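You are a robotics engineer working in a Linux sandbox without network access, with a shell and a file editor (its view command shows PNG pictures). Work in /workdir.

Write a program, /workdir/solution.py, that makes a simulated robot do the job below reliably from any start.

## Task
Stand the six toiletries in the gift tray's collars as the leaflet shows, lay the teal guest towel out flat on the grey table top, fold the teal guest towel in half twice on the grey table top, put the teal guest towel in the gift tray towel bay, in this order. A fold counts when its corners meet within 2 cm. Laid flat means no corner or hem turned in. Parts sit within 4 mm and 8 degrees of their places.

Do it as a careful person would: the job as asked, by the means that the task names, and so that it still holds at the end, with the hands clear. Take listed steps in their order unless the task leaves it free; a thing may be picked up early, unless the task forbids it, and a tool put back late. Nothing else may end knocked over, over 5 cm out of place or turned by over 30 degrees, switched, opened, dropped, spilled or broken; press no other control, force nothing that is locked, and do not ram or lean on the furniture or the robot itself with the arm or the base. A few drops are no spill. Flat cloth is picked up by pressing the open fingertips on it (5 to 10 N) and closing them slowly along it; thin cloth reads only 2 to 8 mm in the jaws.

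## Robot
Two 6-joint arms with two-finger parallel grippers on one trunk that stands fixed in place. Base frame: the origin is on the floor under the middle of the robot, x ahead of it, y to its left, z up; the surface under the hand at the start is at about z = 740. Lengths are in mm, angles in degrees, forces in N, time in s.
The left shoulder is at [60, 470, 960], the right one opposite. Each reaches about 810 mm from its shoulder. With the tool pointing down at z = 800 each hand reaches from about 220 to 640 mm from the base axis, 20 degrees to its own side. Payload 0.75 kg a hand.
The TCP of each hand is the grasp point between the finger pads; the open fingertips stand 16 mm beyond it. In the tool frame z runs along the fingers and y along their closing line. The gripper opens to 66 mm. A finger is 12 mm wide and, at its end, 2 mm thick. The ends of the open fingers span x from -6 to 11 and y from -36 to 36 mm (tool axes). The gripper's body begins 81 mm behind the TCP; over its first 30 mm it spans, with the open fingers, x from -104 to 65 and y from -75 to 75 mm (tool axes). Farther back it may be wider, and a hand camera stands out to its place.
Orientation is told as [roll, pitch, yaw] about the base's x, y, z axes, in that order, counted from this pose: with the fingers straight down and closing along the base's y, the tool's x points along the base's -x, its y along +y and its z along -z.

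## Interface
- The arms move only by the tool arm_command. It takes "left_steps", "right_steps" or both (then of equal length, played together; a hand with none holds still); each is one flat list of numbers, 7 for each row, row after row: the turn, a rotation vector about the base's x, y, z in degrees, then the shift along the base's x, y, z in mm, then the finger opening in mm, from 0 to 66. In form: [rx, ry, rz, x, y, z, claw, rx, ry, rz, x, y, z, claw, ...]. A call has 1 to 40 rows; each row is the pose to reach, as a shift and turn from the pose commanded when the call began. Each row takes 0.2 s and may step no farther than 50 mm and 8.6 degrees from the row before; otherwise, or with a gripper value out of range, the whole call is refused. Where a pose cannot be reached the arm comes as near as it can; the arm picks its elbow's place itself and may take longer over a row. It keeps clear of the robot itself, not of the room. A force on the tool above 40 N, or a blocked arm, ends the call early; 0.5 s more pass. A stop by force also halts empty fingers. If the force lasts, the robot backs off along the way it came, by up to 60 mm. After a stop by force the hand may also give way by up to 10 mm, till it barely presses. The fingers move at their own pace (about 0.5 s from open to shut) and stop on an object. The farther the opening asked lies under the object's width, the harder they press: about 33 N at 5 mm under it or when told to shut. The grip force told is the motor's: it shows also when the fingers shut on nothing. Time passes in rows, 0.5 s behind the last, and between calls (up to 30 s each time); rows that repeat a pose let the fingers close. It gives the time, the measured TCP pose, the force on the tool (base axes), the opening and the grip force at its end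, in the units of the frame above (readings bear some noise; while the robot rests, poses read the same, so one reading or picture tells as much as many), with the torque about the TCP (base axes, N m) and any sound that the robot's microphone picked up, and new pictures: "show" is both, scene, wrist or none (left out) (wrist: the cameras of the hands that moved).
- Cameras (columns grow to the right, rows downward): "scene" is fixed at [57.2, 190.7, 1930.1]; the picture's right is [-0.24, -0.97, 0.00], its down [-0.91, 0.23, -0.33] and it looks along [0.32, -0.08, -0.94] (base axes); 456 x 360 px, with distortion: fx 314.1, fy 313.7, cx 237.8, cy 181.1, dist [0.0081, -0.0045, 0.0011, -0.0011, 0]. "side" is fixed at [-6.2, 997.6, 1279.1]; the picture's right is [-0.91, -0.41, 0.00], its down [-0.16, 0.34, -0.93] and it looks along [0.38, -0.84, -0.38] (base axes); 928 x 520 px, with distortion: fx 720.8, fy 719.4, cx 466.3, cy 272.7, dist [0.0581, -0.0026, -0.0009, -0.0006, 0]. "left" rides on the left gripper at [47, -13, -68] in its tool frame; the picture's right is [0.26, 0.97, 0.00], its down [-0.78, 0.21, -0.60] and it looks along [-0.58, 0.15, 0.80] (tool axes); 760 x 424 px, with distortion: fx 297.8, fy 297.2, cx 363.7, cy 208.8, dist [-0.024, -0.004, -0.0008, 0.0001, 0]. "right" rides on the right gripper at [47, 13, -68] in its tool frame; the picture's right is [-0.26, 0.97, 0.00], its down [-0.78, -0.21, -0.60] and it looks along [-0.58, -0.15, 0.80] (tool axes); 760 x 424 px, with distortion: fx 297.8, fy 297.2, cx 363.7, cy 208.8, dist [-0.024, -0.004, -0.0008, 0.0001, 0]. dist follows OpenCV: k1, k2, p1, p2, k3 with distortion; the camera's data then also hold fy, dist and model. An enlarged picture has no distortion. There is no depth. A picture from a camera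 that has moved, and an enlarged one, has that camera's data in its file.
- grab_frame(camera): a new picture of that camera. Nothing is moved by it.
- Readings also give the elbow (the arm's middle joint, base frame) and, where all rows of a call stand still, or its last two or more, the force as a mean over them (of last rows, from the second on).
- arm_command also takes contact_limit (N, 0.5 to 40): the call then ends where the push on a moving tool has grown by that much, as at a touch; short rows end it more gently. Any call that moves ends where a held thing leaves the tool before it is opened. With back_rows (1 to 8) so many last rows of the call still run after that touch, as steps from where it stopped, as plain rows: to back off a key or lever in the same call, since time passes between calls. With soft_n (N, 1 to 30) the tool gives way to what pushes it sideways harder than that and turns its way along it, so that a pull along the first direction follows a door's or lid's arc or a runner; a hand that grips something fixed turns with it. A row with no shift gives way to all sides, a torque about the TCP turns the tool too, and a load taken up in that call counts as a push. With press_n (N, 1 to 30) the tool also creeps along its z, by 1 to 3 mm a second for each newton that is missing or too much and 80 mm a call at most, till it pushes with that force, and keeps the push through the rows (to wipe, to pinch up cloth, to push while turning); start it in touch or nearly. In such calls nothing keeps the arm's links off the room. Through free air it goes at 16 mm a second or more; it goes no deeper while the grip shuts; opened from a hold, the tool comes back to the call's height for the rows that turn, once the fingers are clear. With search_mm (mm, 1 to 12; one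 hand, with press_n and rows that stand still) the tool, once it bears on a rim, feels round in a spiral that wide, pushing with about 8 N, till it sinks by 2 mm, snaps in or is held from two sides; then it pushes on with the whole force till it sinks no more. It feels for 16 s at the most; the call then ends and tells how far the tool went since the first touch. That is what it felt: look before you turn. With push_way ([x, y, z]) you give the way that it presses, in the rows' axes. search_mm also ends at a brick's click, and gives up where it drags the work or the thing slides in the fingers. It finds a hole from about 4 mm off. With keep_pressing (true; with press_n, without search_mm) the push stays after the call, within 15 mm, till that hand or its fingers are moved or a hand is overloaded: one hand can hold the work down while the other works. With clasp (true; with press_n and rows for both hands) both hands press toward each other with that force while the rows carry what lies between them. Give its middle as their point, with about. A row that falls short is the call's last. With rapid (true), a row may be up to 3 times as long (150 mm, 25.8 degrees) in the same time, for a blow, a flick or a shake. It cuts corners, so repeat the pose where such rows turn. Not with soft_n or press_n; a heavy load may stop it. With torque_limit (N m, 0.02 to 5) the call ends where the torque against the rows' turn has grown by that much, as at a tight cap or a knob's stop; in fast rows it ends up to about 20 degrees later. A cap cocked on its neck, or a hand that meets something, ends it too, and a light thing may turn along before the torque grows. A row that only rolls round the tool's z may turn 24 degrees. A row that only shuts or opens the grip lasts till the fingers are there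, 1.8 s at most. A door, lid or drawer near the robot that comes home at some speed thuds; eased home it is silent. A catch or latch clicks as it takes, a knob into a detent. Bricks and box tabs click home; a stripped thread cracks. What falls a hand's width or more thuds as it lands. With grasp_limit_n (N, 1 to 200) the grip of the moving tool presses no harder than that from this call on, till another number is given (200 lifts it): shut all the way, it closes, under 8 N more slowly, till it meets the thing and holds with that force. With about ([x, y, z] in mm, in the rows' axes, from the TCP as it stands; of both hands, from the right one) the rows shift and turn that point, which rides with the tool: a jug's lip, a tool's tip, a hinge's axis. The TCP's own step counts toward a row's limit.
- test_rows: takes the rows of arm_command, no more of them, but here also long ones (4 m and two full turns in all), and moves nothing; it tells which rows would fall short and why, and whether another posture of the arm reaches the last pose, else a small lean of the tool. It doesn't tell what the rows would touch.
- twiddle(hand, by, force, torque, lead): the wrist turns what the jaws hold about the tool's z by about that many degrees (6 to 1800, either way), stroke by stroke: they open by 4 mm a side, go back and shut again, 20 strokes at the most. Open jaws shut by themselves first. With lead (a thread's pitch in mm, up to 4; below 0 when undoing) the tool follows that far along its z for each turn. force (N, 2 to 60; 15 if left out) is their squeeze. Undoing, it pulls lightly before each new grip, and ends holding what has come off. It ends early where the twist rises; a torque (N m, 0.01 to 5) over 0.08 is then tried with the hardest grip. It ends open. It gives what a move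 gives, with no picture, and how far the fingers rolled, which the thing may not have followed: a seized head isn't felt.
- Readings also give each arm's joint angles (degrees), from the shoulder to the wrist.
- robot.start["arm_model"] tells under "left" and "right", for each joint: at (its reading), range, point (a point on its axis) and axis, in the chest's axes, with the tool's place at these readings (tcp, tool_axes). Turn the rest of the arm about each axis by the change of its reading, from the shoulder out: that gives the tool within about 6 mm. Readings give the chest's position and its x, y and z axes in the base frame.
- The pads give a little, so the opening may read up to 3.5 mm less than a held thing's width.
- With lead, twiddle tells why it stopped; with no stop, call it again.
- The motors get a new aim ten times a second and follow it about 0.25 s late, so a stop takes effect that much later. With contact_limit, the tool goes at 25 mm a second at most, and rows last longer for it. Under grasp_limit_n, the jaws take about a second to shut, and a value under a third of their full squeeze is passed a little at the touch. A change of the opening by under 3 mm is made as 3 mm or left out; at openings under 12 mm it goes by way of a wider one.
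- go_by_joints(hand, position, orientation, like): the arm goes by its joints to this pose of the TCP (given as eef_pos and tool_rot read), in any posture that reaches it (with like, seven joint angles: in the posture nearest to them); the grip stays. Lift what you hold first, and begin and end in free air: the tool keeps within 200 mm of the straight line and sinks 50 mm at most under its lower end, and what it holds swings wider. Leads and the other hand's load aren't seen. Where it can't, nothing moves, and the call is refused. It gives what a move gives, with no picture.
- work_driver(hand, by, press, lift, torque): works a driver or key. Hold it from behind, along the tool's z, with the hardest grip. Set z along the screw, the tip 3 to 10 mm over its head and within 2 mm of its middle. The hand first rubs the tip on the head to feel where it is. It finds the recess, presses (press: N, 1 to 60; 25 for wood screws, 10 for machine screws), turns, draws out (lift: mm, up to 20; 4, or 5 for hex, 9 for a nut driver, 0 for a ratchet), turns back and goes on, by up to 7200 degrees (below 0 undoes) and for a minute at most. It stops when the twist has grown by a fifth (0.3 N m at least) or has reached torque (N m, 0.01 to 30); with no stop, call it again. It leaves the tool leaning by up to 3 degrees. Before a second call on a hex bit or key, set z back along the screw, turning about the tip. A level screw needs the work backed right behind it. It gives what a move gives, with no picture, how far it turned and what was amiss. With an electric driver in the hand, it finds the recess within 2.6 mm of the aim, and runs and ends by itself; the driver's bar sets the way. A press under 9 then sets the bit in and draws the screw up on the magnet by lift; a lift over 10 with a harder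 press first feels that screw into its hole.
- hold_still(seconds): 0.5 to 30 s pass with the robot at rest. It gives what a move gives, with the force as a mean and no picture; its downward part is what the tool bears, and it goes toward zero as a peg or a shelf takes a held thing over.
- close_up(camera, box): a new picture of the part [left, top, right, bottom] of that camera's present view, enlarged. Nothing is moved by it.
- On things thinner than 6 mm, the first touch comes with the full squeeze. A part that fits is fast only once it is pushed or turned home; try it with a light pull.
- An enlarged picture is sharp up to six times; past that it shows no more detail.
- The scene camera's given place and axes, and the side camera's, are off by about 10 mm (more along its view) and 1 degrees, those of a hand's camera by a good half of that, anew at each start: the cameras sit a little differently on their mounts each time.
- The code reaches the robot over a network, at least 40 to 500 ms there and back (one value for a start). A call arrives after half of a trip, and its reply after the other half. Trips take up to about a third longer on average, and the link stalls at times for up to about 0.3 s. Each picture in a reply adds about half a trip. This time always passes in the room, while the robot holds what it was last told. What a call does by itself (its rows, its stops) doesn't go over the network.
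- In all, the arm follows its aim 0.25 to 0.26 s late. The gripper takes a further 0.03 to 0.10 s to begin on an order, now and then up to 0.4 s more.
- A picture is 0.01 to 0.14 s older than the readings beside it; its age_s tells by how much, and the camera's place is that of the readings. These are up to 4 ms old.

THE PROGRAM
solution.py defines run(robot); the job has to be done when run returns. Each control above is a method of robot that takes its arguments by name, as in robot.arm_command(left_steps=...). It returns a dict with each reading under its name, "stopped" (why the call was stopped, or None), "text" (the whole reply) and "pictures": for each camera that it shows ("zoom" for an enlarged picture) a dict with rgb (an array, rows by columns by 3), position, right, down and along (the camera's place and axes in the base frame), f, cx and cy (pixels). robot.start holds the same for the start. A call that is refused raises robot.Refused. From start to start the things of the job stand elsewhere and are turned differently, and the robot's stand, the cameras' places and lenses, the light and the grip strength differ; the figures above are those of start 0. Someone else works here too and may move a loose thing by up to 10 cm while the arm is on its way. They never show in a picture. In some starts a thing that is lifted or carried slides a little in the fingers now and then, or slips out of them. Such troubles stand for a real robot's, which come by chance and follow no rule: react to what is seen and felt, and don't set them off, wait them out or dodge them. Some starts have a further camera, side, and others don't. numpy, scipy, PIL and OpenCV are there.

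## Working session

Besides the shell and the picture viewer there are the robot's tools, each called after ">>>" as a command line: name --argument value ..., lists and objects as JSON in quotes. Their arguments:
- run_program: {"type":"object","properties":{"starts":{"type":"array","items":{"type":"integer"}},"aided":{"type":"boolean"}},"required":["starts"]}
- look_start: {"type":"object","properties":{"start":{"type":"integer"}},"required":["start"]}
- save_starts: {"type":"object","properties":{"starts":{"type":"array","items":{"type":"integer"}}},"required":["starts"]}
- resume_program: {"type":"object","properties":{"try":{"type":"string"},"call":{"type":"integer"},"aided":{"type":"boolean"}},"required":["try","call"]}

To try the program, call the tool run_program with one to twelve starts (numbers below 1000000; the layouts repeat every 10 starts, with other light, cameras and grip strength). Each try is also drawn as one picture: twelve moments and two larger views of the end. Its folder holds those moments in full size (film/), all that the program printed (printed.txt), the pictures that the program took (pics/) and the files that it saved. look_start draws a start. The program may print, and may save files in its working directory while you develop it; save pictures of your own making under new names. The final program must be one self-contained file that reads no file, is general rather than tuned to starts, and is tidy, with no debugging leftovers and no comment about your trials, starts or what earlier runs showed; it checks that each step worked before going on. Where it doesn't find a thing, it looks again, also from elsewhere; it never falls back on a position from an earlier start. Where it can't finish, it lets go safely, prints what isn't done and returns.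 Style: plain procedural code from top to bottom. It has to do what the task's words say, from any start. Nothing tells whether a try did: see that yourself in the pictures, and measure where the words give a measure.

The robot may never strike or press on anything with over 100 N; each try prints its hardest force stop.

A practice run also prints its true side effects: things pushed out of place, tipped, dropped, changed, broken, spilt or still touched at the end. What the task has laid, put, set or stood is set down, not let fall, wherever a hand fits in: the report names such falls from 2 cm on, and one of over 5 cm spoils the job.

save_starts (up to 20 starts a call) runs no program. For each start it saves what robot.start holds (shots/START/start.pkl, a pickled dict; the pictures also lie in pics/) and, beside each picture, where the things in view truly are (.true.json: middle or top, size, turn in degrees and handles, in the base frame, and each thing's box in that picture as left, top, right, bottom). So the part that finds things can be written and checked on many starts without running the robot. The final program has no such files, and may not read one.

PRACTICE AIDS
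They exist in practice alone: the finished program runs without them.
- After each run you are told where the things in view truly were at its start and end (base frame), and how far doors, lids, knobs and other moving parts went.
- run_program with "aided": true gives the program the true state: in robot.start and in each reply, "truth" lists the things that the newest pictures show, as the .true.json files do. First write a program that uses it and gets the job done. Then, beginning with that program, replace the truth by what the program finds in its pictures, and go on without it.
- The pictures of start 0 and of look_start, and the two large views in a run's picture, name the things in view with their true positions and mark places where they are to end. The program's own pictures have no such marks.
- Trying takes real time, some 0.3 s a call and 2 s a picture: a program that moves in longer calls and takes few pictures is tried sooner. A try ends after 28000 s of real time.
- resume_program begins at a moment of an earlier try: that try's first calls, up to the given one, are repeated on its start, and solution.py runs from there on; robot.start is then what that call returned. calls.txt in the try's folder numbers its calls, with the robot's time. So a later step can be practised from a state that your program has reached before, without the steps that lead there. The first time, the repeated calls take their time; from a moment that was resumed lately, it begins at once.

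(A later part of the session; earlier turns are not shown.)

```bash
cd /workdir; cat src/a_motion.py src/b_vision.py
```

```text
"""Pack the gift tray: six toiletries into their collars, then the towel spread, folded and laid in.

Lengths are in mm and angles in degrees, in the base frame. A pose is a pair (point, axes).
A hand's pose is that of the point midway between its fingertips.
"""
import cv2
import numpy as np
from scipy.optimize import least_squares
from scipy.spatial import ConvexHull

HANDS = ("left", "right")
SIDE = {"left": 1, "right": -1}
OTHER = {"left": "right", "right": "left"}
TABLE = 740.0
X, Y, Z = np.eye(3)
S = {}  # all that is measured during the job


class GiveUp(Exception):
    """A step that did not work, however it was tried."""


# ---------------------------------------------------------------- geometry

def turn(vector):
    return cv2.Rodrigues(np.radians(np.asarray(vector, float)))[0]


def turn_of(axes):
    return np.degrees(cv2.Rodrigues(axes)[0].ravel())


def length(v):
    return float(np.linalg.norm(v))


def unit(v):
    return v / (np.linalg.norm(v, axis=-1, keepdims=True) + 1e-9)


def wrap(angle, period=360):
    return (angle + period / 2) % period - period / 2


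def bearing(v):
    return float(np.degrees(np.arctan2(v[1], v[0])))


def heading(yaw):
    return turn(Z * yaw)[:, 0]


def at(point, z):
    return np.array([point[0], point[1], z], float)


def chain(a, b):
    """The pose b, given in the frame a, in the frame that a is given in."""
    return a[0] + a[1] @ b[0], a[1] @ b[1]


def inverse(pose):
    return -pose[1].T @ pose[0], pose[1].T


def placed(pose, points):
    return pose[0] + points @ pose[1].T


def nudged(pose, step):
    """The pose turned about its own point by step[:3] and shifted by step[3:]."""
    return pose[0] + step[3:], turn(step[:3]) @ pose[1]


def step_between(a, b):
    return np.r_[turn_of(b[1] @ a[1].T), b[0] - a[0]]


def attitude(yaw, tilt=0.0, roll=0.0):
    """Tool axes of a hand that faces yaw, its fingers leaning forward from straight down by tilt."""
    return turn(Z * yaw) @ turn(-Y * tilt) @ turn(X * roll) @ np.diag([-1.0, 1.0, -1.0])


# ---------------------------------------------------------------- the arms

TIP = 16.0  # from the TCP to the fingertips
PAD_MIDDLE = 2.0 * X  # the pads lie a little beside the tool's axis
FOREARM_TO_TOOL = np.array([[0.0, 0, 1], [0, 1, 0], [-1, 0, 0]])
JOINT_LOW = np.array([-170, -88, -76, -170, 15, -170])
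JOINT_HIGH = np.array([170, 78, 75, 170, 123, 170])
FRICTION_LAG = np.array([0.27, 0.56, 0.49, 0.15, 0.14, 0.32])  # how far a moving joint trails its aim


def set_up_arms(robot):
    S.update(robot=robot, reply=robot.start, arm={}, held={})
    chest = np.array(robot.start["chest position"])
    for hand in HANDS:
        model = robot.start["arm_model"][hand]
        shoulder, elbow, wrist = (np.array(model["point"][i]) for i in (1, 3, 5))
        S["arm"][hand] = dict(
            shoulder=chest + shoulder,
            links=(length(elbow - shoulder), length(wrist - elbow), length(model["tcp"] - wrist) + TIP),
            offsets=np.zeros(6), lag=np.zeros(6), claw=66.0)


def forward(hand, q):
    """The hand's pose at these joint angles."""
    arm = S["arm"][hand]
    upper, fore, tool = arm["links"]
    waist = turn(Z * q[0])
    forearm = waist @ turn(Y * (q[1] + q[2]))
    axes = forearm @ turn(X * q[3]) @ turn(Y * q[4]) @ turn(X * q[5]) @ FOREARM_TO_TOOL
    elbow = arm["shoulder"] + upper * (waist @ turn(Y * q[1]))[:, 2]
    return elbow + fore * forearm[:, 0] + tool * axes[:, 2], axes


def joints(hand, pose):
    """The joint angles that give the pose, or that come nearest to it."""
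    arm = S["arm"][hand]
    upper, fore, tool = arm["links"]
    wrist = pose[0] - tool * pose[1][:, 2] - arm["shoulder"]
    span = length(wrist)
    at_shoulder = np.degrees(np.arccos(np.clip((upper**2 + span**2 - fore**2) / (2 * upper * span), -1, 1)))
    at_elbow = np.degrees(np.arccos(np.clip((upper**2 + fore**2 - span**2) / (2 * upper * fore), -1, 1)))
    q = [bearing(wrist), bearing([wrist[2], length(wrist[:2])]) - at_shoulder, 90 - at_elbow]
    m = (turn(Z * q[0]) @ turn(Y * (q[1] + q[2]))).T @ pose[1] @ FOREARM_TO_TOOL.T
    bend = np.degrees(np.arccos(np.clip(m[0, 0], -1, 1)))
    return np.array(q + [bearing([-m[2, 0], m[1, 0]]), bend, bearing([m[0, 2], m[0, 1]])])


def true_pose(hand, q):
    """Where the hand really is when its joints read q."""
    point, axes = forward(hand, q + S["arm"][hand]["offsets"])
    return point + axes @ PAD_MIDDLE, axes


def read_joints(hand, pose):
    """What the joints read when the hand really is at the pose."""
    return joints(hand, (pose[0] - pose[1] @ PAD_MIDDLE, pose[1])) - S["arm"][hand]["offsets"]


def slack(hand, pose):
    """How far the joints are from their nearest limit at the pose; negative if it is out of reach."""
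    q = read_joints(hand, pose)
    return float(min((q - JOINT_LOW).min(), (JOINT_HIGH - q).min()))


def joints_now(hand):
    roll, pitch, yaw = S["reply"][hand + "_tool_rot"]
    axes = attitude(yaw, -pitch, roll)
    return joints(hand, (np.array(S["reply"][hand + "_eef_pos"]) + TIP * axes[:, 2], axes))


def hand_pose(hand):
    return true_pose(hand, joints_now(hand))


def opening(hand):
    return S["reply"][hand + "_opening"]


def force(hand):
    return np.array(S["reply"][hand + "_ft_force"])


def command(**arguments):
    S["reply"] = S["robot"].arm_command(**arguments)
    return S["reply"]["stopped"]


def tcp_step(hand, q_from, q_to):
    """The turn and shift of a row that takes the joints from one reading to another."""
    (a, a_axes), (b, b_axes) = forward(hand, q_from), forward(hand, q_to)
    return step_between((a - TIP * a_axes[:, 2], a_axes), (b - TIP * b_axes[:, 2], b_axes))


def within_reach(hand, pose):
    """The pose, drawn toward the shoulder if the arm is too short for it."""
    upper, fore, tool = S["arm"][hand]["links"]
    wrist = pose[0] - tool * pose[1][:, 2] - S["arm"][hand]["shoulder"]
    return pose[0] - unit(wrist) * max(0, length(wrist) - 0.989 * (upper + fore)), pose[1]


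def joint_track(hand, poses, counts):
    """Joint readings along straight lines through the poses, and each joint's lag on the way."""
    q, lag, start = joints_now(hand), S["arm"][hand]["lag"], hand_pose(hand)
    track = []
    for pose, count in zip(poses, counts):
        step = step_between(start, pose)
        for i in range(1, count + 1):
            q_next = read_joints(hand, within_reach(hand, nudged(start, step * i / count)))
            moving = np.abs(q_next - q) > 0.04
            lag = np.where(moving, np.sign(q_next - q) * FRICTION_LAG, lag)
            q = np.where(moving, q_next, q)
            track.append((q_next, lag))
        start = pose
    return track


def eased(tracks, aims):
    """The tracks, with further rows wherever one would step farther than a row may."""
    result = {hand: [] for hand in tracks}
    for i in range(len(next(iter(tracks.values())))):
        steps = [tcp_step(hand, aims[hand], sum(track[i])) for hand, track in tracks.items()]
        parts = 1 + int(max(max(length(step[:3]) / 8.2, length(step[3:]) / 48) for step in steps))
        for hand, track in tracks.items():
            q, lag = track[i]
            result[hand] += [(aim - lag, lag) for aim in np.linspace(aims[hand], q + lag, parts + 1)[1:]]
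        aims = {hand: sum(track[i]) for hand, track in tracks.items()}
    return result


def move(paths, pace=32.0, rest=0, widen=0.0, **options):
    """Take each hand through its list of poses, all in step, at pace mm a row, leading the aim by the joints'
    friction, while the fingers part by widen mm a row. Returns why the move was stopped, or None."""
    spans = []
    for hand, poses in paths.items():
        steps = [step_between(a, b) for a, b in zip([hand_pose(hand)] + poses, poses)]
        spans.append([max(length(s[3:]) / pace, length(s[:3]) / min(6.0, 2 + pace / 5)) for s in steps])
    counts = np.maximum(np.ceil(np.max(spans, axis=0)), 1).astype(int)
    tracks = {hand: joint_track(hand, poses, counts) for hand, poses in paths.items()}
    aims = {hand: joints_now(hand) + S["arm"][hand]["lag"] for hand in paths}
    tracks = eased({hand: track + track[-1:] * rest for hand, track in tracks.items()}, aims)
    for first in range(0, len(next(iter(tracks.values()))), 40):
        rows, before = {}, {hand: joints_now(hand) for hand in paths}
        for hand, track in tracks.items():
            rows[hand + "_steps"] = []
            for q, lag in track[first:first + 40]:
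                S["arm"][hand]["claw"] = np.clip(S["arm"][hand]["claw"] + widen, 0, 66)
                rows[hand + "_steps"] += [float(v) for v in (*tcp_step(hand, aims[hand], q + lag), S["arm"][hand]["claw"])]
        stopped = command(**rows, **options)
        for hand, track in tracks.items():
            q, lag = track[first:first + 40][-1]
            aims[hand] = q + lag
            short = np.clip(q + lag - joints_now(hand), -FRICTION_LAG, FRICTION_LAG)
            far = np.abs(joints_now(hand) - before[hand]) > 0.15
            S["arm"][hand]["lag"] = np.zeros(6) if stopped else np.where(far, lag, short)
        if stopped:
            return stopped
    return None


def go(hand, *poses, **options):
    return move({hand: list(poses)}, **options)


def settle(goals, within=1.5, tries=4):
    """Correct the hands until they rest that near their goals; height counts for less."""
    for _ in range(tries):
        off = {hand: [goal] for hand, goal in goals.items()
               if length((step_between(hand_pose(hand), goal) * [1, 1, 1, 1, 1, 0.4])) > within}
        if not off or move(off, pace=10):
            return


def shifted(hand, shift):
    point, axes = hand_pose(hand)
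    return point + shift, axes


def set_claws(openings, rows=2, **options):
    """Take the fingers to these openings, evenly over that many rows."""
    steps = {}
    for hand, width in openings.items():
        widths = [*np.linspace(min(66, max(0, opening(hand))), width, rows)[1:], width]
        steps[hand + "_steps"] = [float(v) for w in widths for v in (0, 0, 0, 0, 0, 0, w)]
        S["arm"][hand]["claw"] = float(width)
    return command(**steps, **options)


# ---------------------------------------------------------------- pictures

FINGERTIPS = 3.8 * X  # the point between the visible ends of the fingers


def camera_pose(picture):
    u, _, v = np.linalg.svd(np.array([picture["right"], picture["down"], picture["along"]], float).T)
    return np.array(picture["position"], float), u @ v


def set_up_cameras(robot):
    S["camera"] = {}
    for name in ("scene",) + HANDS:
        picture = robot.start["pictures"][name]
        pose = camera_pose(picture)
        if name in HANDS:
            pose = chain(inverse(forward(name, joints_now(name))), pose)
        S["camera"][name] = dict(given=pose, error=np.zeros(6), lens=lens_of(picture), balance=np.ones(3),
                                 fingers=chain(inverse(pose), (FINGERTIPS, np.eye(3))))


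def lens_of(picture):
    return dict(focus=np.array([picture["f"], picture.get("fy", picture["f"])]),
                middle=np.array([picture["cx"], picture["cy"]]),
                dist=np.array(picture.get("dist", np.zeros(5)), float),
                size=np.array(picture["rgb"].shape[1::-1]))


def lens_pose(name, q):
    """Where a camera really is; q is what the joints of a hand's camera read."""
    camera = S["camera"][name]
    if name not in HANDS:
        return nudged(camera["given"], camera["error"])
    axes = turn(camera["error"][:3]) @ camera["given"][1]
    return chain(forward(name, q + S["arm"][name]["offsets"]), (FINGERTIPS - axes @ camera["fingers"][0], axes))


def view_of(name, picture):
    camera = S["camera"][name]
    q = joints(name, chain(camera_pose(picture), inverse(camera["given"]))) if name in HANDS else None
    rgb = cv2.GaussianBlur(picture["rgb"].astype(np.float32), (0, 0), 0.7)
    return dict(lens_of(picture), name=name, q=q, pose=lens_pose(name, q), raw=rgb,
                rgb=rgb * camera["balance"].astype(np.float32), opening=opening(name) if name in HANDS else None)


def look(name, points=None):
    """A new picture; with points, one that is enlarged as far as it can be to show them all."""
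    if points is not None:
        lens = S["camera"][name]["lens"]
        pixels = project(dict(lens, pose=lens_pose(name, joints_now(name) if name in HANDS else None)), points)
        low, high = pixels.min(0), pixels.max(0)
        half = lens["size"] / 2 * max(((high - low) / lens["size"]).max(), 1 / 6)
        if (half < 0.45 * lens["size"]).all():
            middle = np.clip((low + high) / 2, half, lens["size"] - half)
            box = [int(round(v)) for v in (*(middle - half), *(middle + half))]
            return view_of(name, S["robot"].close_up(camera=name, box=box)["pictures"]["zoom"])
    return view_of(name, S["robot"].grab_frame(camera=name)["pictures"][name])


def learn_balance(view):
    """Take the grey of the table for the camera's white."""
    pixels = view["raw"][::3, ::3].reshape(-1, 3)
    bright = pixels.max(1)
    grey = pixels[(bright > 70) & (bright < 245) & (np.ptp(pixels, axis=1) < 0.22 * bright)]
    if len(grey) > 500:
        S["camera"][view["name"]]["balance"] = np.median(grey.mean(1, keepdims=True) / grey, axis=0)
    view["rgb"] = view["raw"] * S["camera"][view["name"]]["balance"].astype(np.float32)


def project(view, points):
    local = (np.asarray(points, float) - view["pose"][0]) @ view["pose"][1]
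    flat = local[..., :2] / np.maximum(local[..., 2:], 1.0)
    x, y = flat[..., 0], flat[..., 1]
    k1, k2, p1, p2, k3 = view["dist"]
    r2 = np.minimum(x * x + y * y, 3.0)
    gain = 1 + r2 * (k1 + r2 * (k2 + r2 * k3))
    bent = np.stack([x * gain + 2 * p1 * x * y + p2 * (r2 + 2 * x * x),
                     y * gain + 2 * p2 * x * y + p1 * (r2 + 2 * y * y)], axis=-1)
    return view["middle"] + view["focus"] * bent


def on_level(view, pixels, z):
    """The points at height z that these pixels show."""
    (fx, fy), (cx, cy) = view["focus"], view["middle"]
    flat = cv2.undistortPoints(np.array(pixels, float).reshape(-1, 1, 2).copy(),
                               np.array([[fx, 0, cx], [0, fy, cy], [0, 0, 1]]), view["dist"])[:, 0]
    rays = np.c_[flat, np.ones(len(flat))] @ view["pose"][1].T
    points = view["pose"][0] + rays * (z - view["pose"][0][2]) / np.minimum(rays[:, 2:], -0.05)
    return points.reshape(np.shape(pixels)[:-1] + (3,))


def scale_at(view, points):
    """Pixels to the mm at these points."""
    return view["focus"][0] / np.maximum(20.0, (points - view["pose"][0]) @ view["pose"][1][:, 2])


def sample(image, pixels):
    """The image's values at rows of pixels; NaN outside it."""
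    return cv2.remap(image, pixels.astype(np.float32), None, cv2.INTER_LINEAR,
                     borderMode=cv2.BORDER_CONSTANT, borderValue=(np.nan,) * 3)


def tint(rgb, hue, narrow=1.5):
    """How strongly each pixel shows the hue: 0 for grey and for other hues, 0.5 for a full colour."""
    r, g, b = rgb[..., 0], rgb[..., 1], rgb[..., 2]
    total = r + g + b + 40
    u, v = (r - (g + b) / 2) / total, 0.866 * (g - b) / total
    cos, sin = np.cos(np.radians(hue)), np.sin(np.radians(hue))
    return np.maximum(u * cos + v * sin - narrow * np.abs(v * cos - u * sin), 0).astype(np.float32)


def brightness(rgb):
    return np.log(rgb.mean(-1) + 15).astype(np.float32)


def hull_mask(view, points):
    mask = np.zeros(view["size"][::-1], np.uint8)
    pixels = np.clip(project(view, points), -5000, 5000)
    cv2.fillConvexPoly(mask, cv2.convexHull(np.round(pixels * 8).astype(np.int32)), 1, shift=3)
    return mask.astype(bool)


def from_above(view, image, low, high, z, cell):
    """The image laid out over the level z from corner low to corner high; rows go along x, columns along y."""
    xs, ys = np.meshgrid(np.arange(low[0], high[0], cell), np.arange(low[1], high[1], cell), indexing="ij")
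    return sample(image, project(view, np.dstack([xs, ys, np.full(xs.shape, z)])))


def grown(mask, pixels):
    size = 2 * int(round(pixels)) + 1
    return cv2.dilate(mask.astype(np.uint8), cv2.getStructuringElement(cv2.MORPH_ELLIPSE, (size, size))) > 0


# ---------------------------------------------------------------- fitting a known shape to its edges

def find_edges(view, pose, edges, reach):
    """Look across each edge, up to reach mm either way, for the steepest drop of its image.
    edges is a list of (image, least drop, points, directions along, directions outward)."""
    found = []
    zoom = max(1.0, 0.5 * view["focus"][0] / S["camera"][view["name"]]["lens"]["focus"][0])
    for image, least, points, along, outward in edges:
        if len(points) == 0:
            continue
        world = placed(pose, points)
        pixels = project(view, world)
        tangent = unit(project(view, placed(pose, points + along)) - pixels)
        normal = tangent[:, ::-1] * [1, -1]
        normal *= np.sign(np.sum((project(view, placed(pose, points + outward)) - pixels) * normal, 1))[:, None]
        scale = scale_at(view, world)
        half = max(2.0 * zoom, reach * np.median(scale))
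        offsets = np.arange(-half - 2 * zoom, half + 2.01 * zoom, 0.5 * zoom)
        profile = sample(image, pixels[:, None] + normal[:, None] * offsets[:, None])
        drop = np.nan_to_num(profile[:, :-4] - profile[:, 4:])
        offsets = offsets[2:-2]
        best = (drop * (1 - 0.4 * (offsets / half)**2)).argmax(1)
        rows, inner = np.arange(len(best)), np.clip(best, 2, len(offsets) - 3)
        weights = np.maximum(drop[rows[:, None], inner[:, None] + np.arange(-2, 3)], 0)**2 + 1e-9
        offset = offsets[inner] + 0.5 * zoom * (weights @ np.arange(-2, 3)) / weights.sum(1)
        good = (drop[rows, best] > least) & (best == inner)
        seen = ~np.isnan(profile[:, len(offsets) // 2 + 2])
        found.append((points[good], (pixels + normal * offset[:, None])[good], (normal / scale[:, None])[good],
                      seen[seen]))
    return [np.concatenate(part) for part in zip(*found)]


def fit_edges(view, guess, outline, reaches, spread, within=0.8):
    """Fit a shape's pose to the picture. outline(pose) gives its edges, spread how far the guess
    may be off (three turns, three shifts). Returns the pose, the share of the visible outline that
    agrees with it, and how firmly the picture fixes each of the six."""
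    step, share, firmness = np.zeros(6), 0.0, np.zeros((6, 6))
    for reach in reaches:
        pose = nudged(guess, step)
        points, targets, normals, seen = find_edges(view, pose, outline(pose), reach)
        if len(points) < 10:
            return pose, 0.0, np.zeros((6, 6))
        noise = max(0.4, reach / 3)

        def misfit(s):
            return np.sum((project(view, placed(nudged(guess, s), points)) - targets) * normals, 1) / noise

        for _ in range(6):
            errors = misfit(step)
            slopes = np.stack([(misfit(step + 0.01 * e) - errors) / 0.01 for e in np.eye(6)], 1)
            weights = 1 / (1 + errors**2)**2
            firmness = slopes.T @ (slopes * weights[:, None])
            prior = np.diag(1 / np.square(spread))
            step = step - np.linalg.solve(firmness + prior, slopes.T @ (weights * errors) + prior @ step)
        share = np.sum(np.abs(misfit(step)) * noise < within) / max(len(seen), 30)
    return nudged(guess, step), share, firmness


def line_edges(a, b, outward, spacing=6.0):
    a, b = np.array(a, float), np.array(b, float)
    count = max(2, int(length(b - a) / spacing))
    points = a + (b - a) * ((np.arange(count) + 0.5) / count)[:, None]
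    return points, np.tile(unit(b - a), (count, 1)), np.tile(outward, (count, 1)).astype(float)


def joined(edge_lists):
    return [np.concatenate(part) for part in zip(*edge_lists)]


def ring(radius, z, count=48):
    angles = np.arange(count) * 2 * np.pi / count
    return np.c_[radius * np.cos(angles), radius * np.sin(angles), np.full(count, z)]


def block(xs, ys, zs):
    return np.array([[x, y, z] for x in xs for y in ys for z in zs], float)


def silhouette(view, pose, corners, spacing=2.0):
    """Edges around a convex shape, as the camera sees it."""
    order = cv2.convexHull(project(view, placed(pose, corners)).astype(np.float32), returnPoints=False)[:, 0]
    loop = corners[np.r_[order, order[0]]]
    way = np.r_[0, np.cumsum(np.linalg.norm(np.diff(loop, axis=0), axis=1))]
    marks = np.arange(spacing / 2, way[-1], spacing)
    index = np.searchsorted(way, marks) - 1
    along = unit(loop[index + 1] - loop[index])
    points = loop[index] + along * (marks - way[index])[:, None]
    return points, along, unit(points - corners.mean(0))


# ---------------------------------------------------------------- the fingers

FINGER_END = np.array([[11.3, 7, -25], [5.1, 0.5, 0], [5.1, 0, 0], [-5.1, 0, 0], [-9.6, 0, -25]])


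def finger_edges(width):
    lines = []
    for side in (-1, 1):
        corners = (FINGER_END + Y * width / 2) * [1, side, 1]
        inside = np.array([0, side * (width / 2 + 3), -14])
        for a, b in ((0, 1), (2, 3), (3, 4)):
            lines.append(line_edges(corners[a], corners[b], unit((corners[a] + corners[b]) / 2 - inside), 1.0))
    return joined(lines)


def find_fingers(hand, views):
    """Where the open fingertips are, seen from the hand's camera, and how well the pictures bear it out."""
    light = np.max([brightness(v["rgb"]) - np.percentile(brightness(v["rgb"]), 75) for v in views], axis=0)
    view = dict(views[0], pose=(np.zeros(3), np.eye(3)))
    guess = inverse(S["camera"][hand]["given"])
    points, _, outward = edges = finger_edges(opening(hand))
    steps = np.arange(-18, 19, 1.5)
    shifts = block(steps, steps, steps[::2])[:, None]
    soft = cv2.GaussianBlur(np.clip(light, -1.2, -0.3), (0, 0), 2)
    contrast = sum(sign * sample(soft, project(view, placed(guess, shifts + (points + sign * 2.5 * outward)[::4])))
                   for sign in (-1, 1))
    guess = placed(guess, shifts[np.nan_to_num(contrast).sum(1).argmax(), 0]), guess[1]
    dark = -np.minimum(light, -0.2).astype(np.float32)
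    pose, share, _ = fit_edges(view, guess, lambda _: [(dark, 0.15, *edges)], (4, 2, 1, 1), [0.2] * 3 + [10] * 3)
    return pose, share


def behind_fingers(view):
    """The pixels of a view that the camera's own fingers hide."""
    mask = np.zeros(view["size"][::-1], bool)
    if view["name"] in HANDS:
        end = np.r_[FINGER_END[1:4], FINGER_END[[1, 3]] + 2.8 * (FINGER_END[[0, 4]] - FINGER_END[[1, 3]])]
        end = np.r_[np.r_[end, end[3:] * [1, 0, 1]] + Y * view["opening"] / 2, end[3:] + 27 * Y]
        for side in (-1, 1):
            corners = (end * [1, side, 1])[:, None] + block((-1, 1), (-0.7, 1.5) if side > 0 else (-1.5, 0.7), (1,))
            mask |= hull_mask(view, placed(chain(view["pose"], S["camera"][view["name"]]["fingers"]),
                                           corners.reshape(-1, 3)))
    return mask
```

```bash
cd /workdir; cat src/c_tray.py src/d_things.py
```

```text
# ---------------------------------------------------------------- the tray

WOOD = 35
TRAY_HALF, TRAY_WALL, TRAY_RIM, TRAY_FLOOR, DIVIDER = 140.0, 6.0, 30.0, 6.0, 66.5
BAY, COLLAR_ROW, COLLAR_RIM, COLLAR_WALL = -35.0, 101.5, 24.5, 3.5
COLLARS = {  # the place along the row, and the half sizes inside
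    "shower gel": (112, 15.5), "bath foam": (72, 15.5), "soap": (19, 13.5, 27.5),
    "body butter": (-41, 22.5), "lip balm": (-83.5, 10.5), "bath oil": (-115.5, 12.5)}


def tray_points(margin=0.0):
    half = TRAY_HALF + margin
    return placed(S["tray"], block((-half, half), (-half, half), (0, TRAY_RIM)))


def frame_edges(middle, half_x, half_y, z, sign, spacing):
    """The four sides of a level rectangle, facing outward (sign 1) or inward (sign -1)."""
    corners = middle + np.array([[half_x, half_y, z], [-half_x, half_y, z],
                                 [-half_x, -half_y, z], [half_x, -half_y, z]])
    return joined([line_edges(a, b, sign * np.cross(unit(b - a), Z), spacing)
                   for a, b in zip(corners, np.roll(corners, -1, axis=0))])


def collar_edges(name):
    """Both borders of a collar's bright top."""
    place, *half = COLLARS[name]
    middle, edges = np.array([COLLAR_ROW, place, 0]), []
    for sign, wider in ((-1, 0), (1, COLLAR_WALL)):
        if len(half) == 2:
            edges.append(frame_edges(middle, half[0] + wider, half[1] + wider, COLLAR_RIM, sign, 3))
        else:
            outward = ring(1, 0, int(2 * half[0]))
            edges.append((middle + ring(half[0] + wider, COLLAR_RIM, int(2 * half[0])), np.cross(outward, Z), sign * outward))
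    return joined(edges)


def wall_edges():
    """The inner borders of the walls' bright tops."""
    inside, half_wall = TRAY_HALF - TRAY_WALL, TRAY_WALL / 2
    return joined([frame_edges(X * (a + b) / 2, (b - a) / 2, inside, TRAY_RIM, -1, 5)
                   for a, b in ((-inside, DIVIDER - half_wall), (DIVIDER + half_wall, inside))])


def fit_tray(view, guess, doubt, hidden=False):
    """The tray's pose as this view has it, from a guess that may be off by doubt mm."""
    blind = np.where(behind_fingers(view) | hidden, np.nan, 0).astype(np.float32)
    wood, light = tint(view["rgb"], WOOD, 0.8) + blind, brightness(view["rgb"]) + blind
    box = block((-TRAY_HALF, TRAY_HALF), (-TRAY_HALF, TRAY_HALF), (0, TRAY_RIM))
    tops = joined([wall_edges()] + [collar_edges(name) for name in COLLARS])
    wooden = np.minimum(wood, 0.06)
    reaches = [r for r in (60, 45, 30, 20, 12, 8, 5, 3) if r <= doubt]
    pose, _, _ = fit_edges(view, guess, lambda pose: [(wooden, 0.02, *silhouette(view, pose, box, 4))],
                           reaches, [doubt / 40] * 3 + [doubt / 2, doubt / 2, doubt / 8])
    return fit_edges(view, pose, lambda pose: [(np.minimum(wood, 0.12), 0.025, *silhouette(view, pose, box, 4)),
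                                               (light, 0.06, *tops)], (3, 3, 2, 1.5, 1)[0 if doubt else 2:], [0.5] * 3 + [5] * 3)


def search_tray(view):
    """The pose of the wooden square in the view, but for which side has the collars; None if there is none."""
    low, high, cell = np.array([0, -1000]), np.array([950, 800]), 5.0
    wood = np.nan_to_num(from_above(view, tint(view["rgb"], WOOD), low, high, TABLE + 15, cell)) > 0.04
    offsets = block(np.arange(-250, 251, cell), np.arange(-250, 251, cell), (0,))
    best = (0.3, None)
    for yaw in range(-45, 45, 3):
        out = np.abs(offsets @ turn(Z * yaw)).max(1).reshape(101, 101)
        inner, border = out < TRAY_HALF, (out > TRAY_HALF + 10) & (out < TRAY_HALF + 35)
        score = cv2.filter2D(wood.astype(np.float32), -1, inner / inner.sum() - border / border.sum(),
                             borderType=cv2.BORDER_CONSTANT)
        if score.max() > best[0]:
            spot = low + cell * np.array(np.unravel_index(score.argmax(), score.shape))
            best = (score.max(), (at(spot, TABLE), turn(Z * yaw)))
    return best[1]


def level_pose(values):
    return at(values, TABLE), turn(Z * values[2])


def as_taken(view, pose):
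    """Where a view that was taken before the latest calibration has a true pose."""
    return chain(view["pose"], chain(inverse(lens_pose(view["name"], view["q"])), pose))


def calibrate(sightings):
    """Find the joints' offsets, the cameras' errors and the tray's pose that explain all sightings
    of the tray at once. A sighting is (view, the tray's pose in it, the firmness of that pose)."""
    spread = np.r_[([0.8] * 3 + [2.5] * 3) * 2, [0.6] * 6, [1.0] * 3 + [12] * 3]
    weights = []
    for view, pose, firmness in sightings:
        play = np.diag(np.square([0.15] * 3 + [0.8] * 3))
        if view["name"] == "scene":
            ray = np.r_[0, 0, 0, unit(pose[0] - view["pose"][0])]
            play += np.diag([1.0, 1, 0, 0, 0, 0]) + 100 * np.outer(ray, ray)
        weights.append(np.linalg.cholesky(np.linalg.inv(np.linalg.inv(firmness + 1e-6 * np.eye(6)) + play)).T)

    def adopt(values):
        for i, hand in enumerate(HANDS):
            S["arm"][hand]["offsets"] = values[6 * i:6 + 6 * i]
            S["camera"][hand]["error"] = values[12 + 3 * i:15 + 3 * i]
        S["camera"]["scene"]["error"] = values[18:24]
        S["tray"] = level_pose(values[24:])

    def misfit(values):
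        adopt(values)
        errors = [weight @ step_between(pose, as_taken(view, S["tray"]))
                  for (view, pose, _), weight in zip(sightings, weights)]
        return np.concatenate(errors + [values[:24] / spread])

    start = np.r_[np.zeros(24), S["tray"][0][:2], bearing(S["tray"][1][:, 0])]
    for loss in ("soft_l1", "cauchy"):
        result = least_squares(misfit, start, loss=loss, f_scale=2.0, x_scale=np.r_[spread, 10, 10, 1], max_nfev=15)
        start = result.x
    adopt(result.x)
    return np.abs(result.fun[:6 * len(sightings)]).reshape(-1, 6).max(1)


# ---------------------------------------------------------------- the leaflet

DRAWINGS = np.array([[-151, 214], [-50, 208], [50, 208], [151, 210], [-155, 109], [-68, 108], [27, 108],
                     [-101, 40], [102, 42]])  # the middles of the trays drawn on the page


def on_page(spots):
    """Points of the leaflet, from how far right of its middle and how far up its page they lie."""
    spots = np.asarray(spots, float)
    return np.stack([0.451 * spots[..., 1], -spots[..., 0], 0.892 * spots[..., 1]], axis=-1)


def leaflet_points():
    page = on_page(block(np.linspace(-210, 210, 22), np.linspace(0, 297, 16), (0,)))
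    prop = page[np.abs(page[:, 1]) > 200] * [-0.44, 1, 1] + 193 * X
    return placed(S["leaflet"], np.r_[page, prop]) if S["leaflet"] else np.empty((0, 3))


def search_leaflet(views):
    """The pose of the leaflet's foot, found by the pattern of its drawings; None if no view shows it."""
    spots = block(np.arange(-195, 196, 15), np.arange(10, 280, 15), (0,))[:, :2]
    drawn = (np.linalg.norm((spots[:, None] - DRAWINGS) / [36, 26], axis=2) < 1).any(1)
    points, pattern = on_page(spots), np.where(drawn, 1 / drawn.sum(), -1.5 / (~drawn).sum())
    inks = [np.where(behind_fingers(view) | hull_mask(view, tray_points(8)), np.float32(0),
                     np.clip(tint(view["rgb"], WOOD + 5, 1.0) * 25 - 0.5, 0, 1)) for view in views]
    best, top = np.array([680.0, 0, 0]), 0.0
    for steps, counts, every in (((20, 20, 8), (12, 22, 5), 3), ((5, 5, 2), (5, 5, 4), 1)):
        trials = best + block(*(step * np.arange(-count, count + 1) for step, count in zip(steps, counts)))
        scores = np.zeros(len(trials))
        for yaw in np.unique(trials[:, 2]):
            these = trials[:, 2] == yaw
            world = (trials[these] * [1, 1, 0] + TABLE * Z)[:, None] + points[::every] @ turn(Z * yaw).T
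            for view, ink in zip(views, inks):
                scores[these] += every * np.nan_to_num(sample(ink, project(view, world))) @ pattern[::every]
        best, top = trials[scores.argmax()], scores.max()
    return level_pose(best) if top > 0.2 else None


# ---------------------------------------------------------------- the toiletries

def lathed(*profile):
    return np.concatenate([ring(radius, z, 36) for radius, z in profile])


BOTTLE = dict(size=(28, 28, 86), body=lathed((13.6, 0), (14.3, 1), (14.3, 63.7), (9.8, 69.5)), label=(18, 60),
              cap=lathed((9.8, 69.5), (9.8, 84), (7.8, 86)), pale=1, grip=44)
ITEMS = {  # in its own frame each stands on the origin; pale tells a white cap from a black one
    "shower gel": dict(BOTTLE, hue=132),
    "bath foam": dict(BOTTLE, hue=215),
    "soap": dict(size=(52, 24, 70), body=block((-26.2, 26.2), (-12.2, 12.2), (0, 70)), cap=None, hue=357, grip=42),
    "body butter": dict(size=(42, 42, 41), body=lathed((19.3, 0), (21.1, 1.8), (21.1, 28)), label=(0, 0),
                        cap=lathed((21.2, 28), (21.2, 40.4), (20.6, 41)), pale=1, hue=267, grip=29, faint=True),
    "lip balm": dict(size=(18, 18, 66), body=lathed((7.7, 0), (9.3, 1.7), (9.3, 44.2)), label=(0, 0),
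                     cap=lathed((9.1, 44.2), (9.1, 65), (8.1, 66)), pale=1, hue=43, grip=44),
    "bath oil": dict(size=(22, 22, 64), body=lathed((9.5, 0), (11.3, 1.8), (11.3, 45.7), (8.4, 50.8)), label=(10, 43),
                     cap=lathed((8.4, 50.8), (8.4, 63.5), (7.9, 64)), pale=-1, hue=16, grip=30)}


def item_points(name):
    item = ITEMS[name]
    return item["body"] if item["cap"] is None else np.r_[item["body"], item["cap"]]


def colour_of(view, name, narrow):
    return tint(view["rgb"], ITEMS[name]["hue"], narrow) * (1.8 if "faint" in ITEMS[name] else 1)


def middle_of(name, pose):
    return placed(pose, Z * ITEMS[name]["size"][2] / 2)


def inside(view, points, corners, margin):
    """Which points the picture shows more than margin mm inside the outline of the corners."""
    hull = cv2.convexHull(project(view, corners).astype(np.float32))
    depths = [cv2.pointPolygonTest(hull, (float(u), float(v)), True) for u, v in project(view, points)]
    return np.array(depths) > margin * scale_at(view, points)


def item_edges(view, name, colour, light, pose):
    """The edges of the coloured body, but for where a label may be, and those of the cap."""
    item = ITEMS[name]
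    body = silhouette(view, pose, item["body"], 1.5)
    tinted = np.minimum(colour, 0.06) + 0.2 * colour
    if item["cap"] is None:
        return [(tinted, 0.018, *body)]
    cap = silhouette(view, pose, item["cap"], 1.5)
    bare = ~inside(view, placed(pose, body[0]), placed(pose, item["cap"]), -0.7)
    bare &= (body[0][:, 2] <= item["label"][0]) | (body[0][:, 2] >= item["label"][1])
    framed = inside(view, placed(pose, cap[0]), placed(pose, item["body"]), 0.8)
    free = ~inside(view, placed(pose, cap[0]), placed(pose, item["body"]), -1.0)
    return [(tinted, 0.018, *(part[bare] for part in body)), (-colour, 0.03, *(part[framed] for part in cap)),
            (item["pale"] * light, 0.08, *(part[free] for part in cap))]


def fit_item(view, name, guess, doubt, spread, hidden=False):
    """The item's pose as this view has it, and the share of its outline that bears that out."""
    blind = np.where(behind_fingers(view) | hidden, np.nan, 0).astype(np.float32)
    colour, light = colour_of(view, name, 2.0) + blind, brightness(view["rgb"]) + blind
    reaches = [r for r in (12, 8, 5, 3, 2, 1.5, 1) if r <= doubt]
    return fit_edges(view, guess, lambda pose: item_edges(view, name, colour, light, pose), reaches, spread)[:2]


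def glimpses(view, name):
    """Patches of the item's colour and about its size on the table: (place, pixels), the likeliest first."""
    item = ITEMS[name]
    colour = colour_of(view, name, 2.5)
    if item["hue"] < 60:
        colour[grown(hull_mask(view, tray_points(4)), 2) & (colour < 0.22)] = 0
    if S["leaflet"]:
        colour[hull_mask(view, placed(S["leaflet"], on_page(block((-220, 220), (-8, 305), (0,)))))] = 0
    mask = (colour > 0.04) & ~behind_fingers(view) & (view["rgb"].max(-1) > 40)
    scale = scale_at(view, on_level(view, view["size"] / 2, TABLE))
    count, labels = cv2.connectedComponents(grown(mask, min(25, 7 * scale)).astype(np.uint8))
    found = []
    for label in range(1, count):
        pixels = np.argwhere(mask & (labels == label))[:, ::-1]
        if len(pixels) < 8:
            continue
        middle, radius = cv2.minEnclosingCircle(pixels.astype(np.float32))
        place = on_level(view, middle, TABLE + item["body"][:, 2].max() / 2)
        scale = scale_at(view, place)
        mass = np.minimum(colour[pixels[:, 1], pixels[:, 0]], 0.15).sum() / scale**2
        away = min(length((place - S["arm"][hand]["shoulder"])[:2]) for hand in HANDS)
        ruled_out = any(other == name and length((place - spot)[:2]) < 25 for other, spot in S["ruled out"])
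        if place[0] > 100 and away < 770 and mass > 4 and 2 * radius / scale < 1.35 * length(item["size"]):
            found.append((mass * (0.1 if away > 700 or ruled_out else 1), at(place, TABLE), pixels))
    return [entry[1:] for entry in sorted(found, key=lambda entry: -entry[0])]


def resting_poses(name, place):
    """The ways in which the item can stand or lie with its middle over the place."""
    size = np.array(ITEMS[name]["size"], float)
    faces = [np.eye(3), turn(Y * 90)] + [turn(X * 90)] * (name == "soap") + [turn(X * 180)] * (name == "body butter")
    for face in faces:
        spins = range(0, 180, 20) if name == "soap" else range(0, 360, 24) if abs(face[2, 2]) < 0.5 else (0,)
        for yaw in spins:
            axes = turn(Z * yaw) @ face
            yield place + Z * (np.abs(face[2]) @ size / 2) - axes[:, 2] * size[2] / 2, axes


def recognise(view, name, place, pixels):
    """The pose that best explains a patch of the item's colour, and how well it does, from 0 to 1."""
    item = ITEMS[name]
    patch = np.zeros(view["size"][::-1], np.uint8)
    cv2.fillConvexPoly(patch, cv2.convexHull(pixels.astype(np.int32)), 1)
    open_view, middle = ~behind_fingers(view), np.argwhere(patch).mean(0)[::-1]
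    trials = []
    for pose in resting_poses(name, place):
        height = placed(pose, item["body"].mean(0))[2]
        for _ in range(2):
            shape = hull_mask(view, placed(pose, item["body"])) & open_view
            if shape.any():
                moves = on_level(view, [middle, np.argwhere(shape).mean(0)[::-1]], height)
                pose = pose[0] + moves[0] - moves[1], pose[1]
        shape = hull_mask(view, placed(pose, item["body"])) & open_view
        trials.append(((shape & (patch > 0)).sum() / (shape | (patch > 0)).sum() + 0.1 * standing(pose), pose))
    poses = [pose for _, pose in sorted(trials, key=lambda trial: -trial[0])]
    fits = [fit_item(view, name, pose, 12, [0.5, 0.5, 10, 8, 8, 0.5] if standing(pose) else [1, 1, 10, 8, 8, 3])
            for pose in [pose for pose in poses if standing(pose)][:2] + [pose for pose in poses if not standing(pose)][:3]]
    return max(fits, key=lambda fit: fit[1] + 0.1 * standing(fit[0]))


def band_down(view, pose):
    """The soap's pose with its foot at the end where the carton's sides have their dark band."""
    contrast = 0.0
    for normal, depth, across in ((X, 26, 8 * Y), (-X, 26, 8 * Y), (Y, 12, 22 * X), (-Y, 12, 22 * X)):
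        spots = normal * depth + np.linspace(-across, across, 9) + np.array([4 * Z, 66 * Z])[:, None]
        light = brightness(view["rgb"]) + np.where(behind_fingers(view), np.nan, 0).astype(np.float32)
        foot, head = sample(light, project(view, placed(pose, spots)))
        in_sight = unit(view["pose"][0] - middle_of("soap", pose)) @ pose[1] @ normal
        contrast += max(in_sight - 0.3, 0) * np.median(np.nan_to_num(head - foot))
    return chain(pose, (70 * Z, turn(X * 180))) if contrast < -0.08 else pose


def markings(view, scale):
    """The fine detail of a picture of that many pixels to the mm, whatever the light."""
    image = np.log(view["rgb"] + 15).astype(np.float32)
    detail = np.tanh(8 * (cv2.GaussianBlur(image, (0, 0), 0.5 * scale) - cv2.GaussianBlur(image, (0, 0), 1.2 * scale)))
    detail[grown(behind_fingers(view), 1.5 * scale)] = np.nan
    return detail


def face_of(view, name, pose):
    """The best marked points on the side of the item that the view shows, and how they look."""
    parts = [part for part in (ITEMS[name]["cap"], ITEMS[name]["body"]) if part is not None]
    scale, eye = float(scale_at(view, middle_of(name, pose))), placed(inverse(pose), view["pose"][0])
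    masks = [hull_mask(view, placed(pose, part)) for part in parts]
    free, dice, points = ~grown(~np.any(masks, axis=0), 2.5 * scale), np.random.default_rng(0), []
    for part, mask in zip(parts, masks):
        hull = ConvexHull(part)
        facets = part[hull.simplices]
        areas = np.linalg.norm(np.cross(facets[:, 1] - facets[:, 0], facets[:, 2] - facets[:, 0]), axis=1)
        drawn = dice.choice(len(facets), int(areas.sum() / 3), p=areas / areas.sum())
        spots = np.einsum("ij,ijk->ik", dice.dirichlet((1, 1, 1), len(drawn)), facets[drawn])
        u, v = np.clip(np.round(project(view, placed(pose, spots))).astype(int), 0, view["size"] - 1).T
        points.append(spots[(np.sum(unit(eye - spots) * hull.equations[drawn, :3], 1) > 0.1) & free[v, u]])
        free &= ~mask
    points = np.concatenate(points + [np.zeros((1, 3))])
    looks = np.nan_to_num(sample(markings(view, scale), project(view, placed(pose, points))[None])[0])
    best = np.argsort(-np.abs(looks).sum(1))[:500]
    return points[best], looks[best]


def track_face(view, name, guess, face, hand_at):
    """The pose of a held item that may have slid or turned between the pads, and how well its face matches."""
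    points, looks = face
    image = markings(view, float(scale_at(view, middle_of(name, guess))))
    pivot, across = hand_at[0] - 6 * hand_at[1][:, 2], hand_at[1][:, 1]

    def slid(angle, aside, up):
        axes = turn(across * angle)
        return pivot + axes @ (guess[0] - pivot) + aside * np.cross(across, Z) + up * Z, axes @ guess[1]

    best = np.zeros(3)
    for steps, counts in (((2, 1, 1), (10, 5, 24)), ((0.5, 0.25, 0.25), (5, 6, 6))):
        trials = best + block(*(step * np.arange(-count, count + 1) for step, count in zip(steps, counts)))
        now = np.nan_to_num(sample(image, project(view, np.array([placed(slid(*trial), points) for trial in trials]))))
        match = (now * looks).sum((1, 2)) / np.sqrt(np.square(now).sum((1, 2)) * np.square(looks).sum() + 1e-9)
        index = (match - np.minimum(np.linalg.norm(trials * [0.03, 0.04, 0.004], axis=1), 0.25)).argmax()
        best = trials[index]
    return slid(*best), match[index]


def standing(pose):
    return pose[1][2, 2] > 0.95


# ---------------------------------------------------------------- the towel, seen from above

TEAL = 172
MAP_LOW, MAP_HIGH = np.array([80.0, -700]), np.array([860.0, 640])


def towel_map(views, z, cell):
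    """Which cells of the level z show the towel in all the views that see them."""
    layers = []
    for view in views:
        teal = tint(view["rgb"], TEAL, 2.0)
        blind = behind_fingers(view) if view["name"] in HANDS else (view["rgb"].max(-1) < 75) & (teal < 0.03)
        layers.append(from_above(view, np.where(blind, np.nan, teal), MAP_LOW, MAP_HIGH, z, cell))
    cloth = np.nan_to_num(np.fmin.reduce(layers)) > 0.035
    count, labels, stats, _ = cv2.connectedComponentsWithStats(cloth.astype(np.uint8))
    return labels == 1 + stats[1:, cv2.CC_STAT_AREA].argmax() if count > 1 else cloth
```

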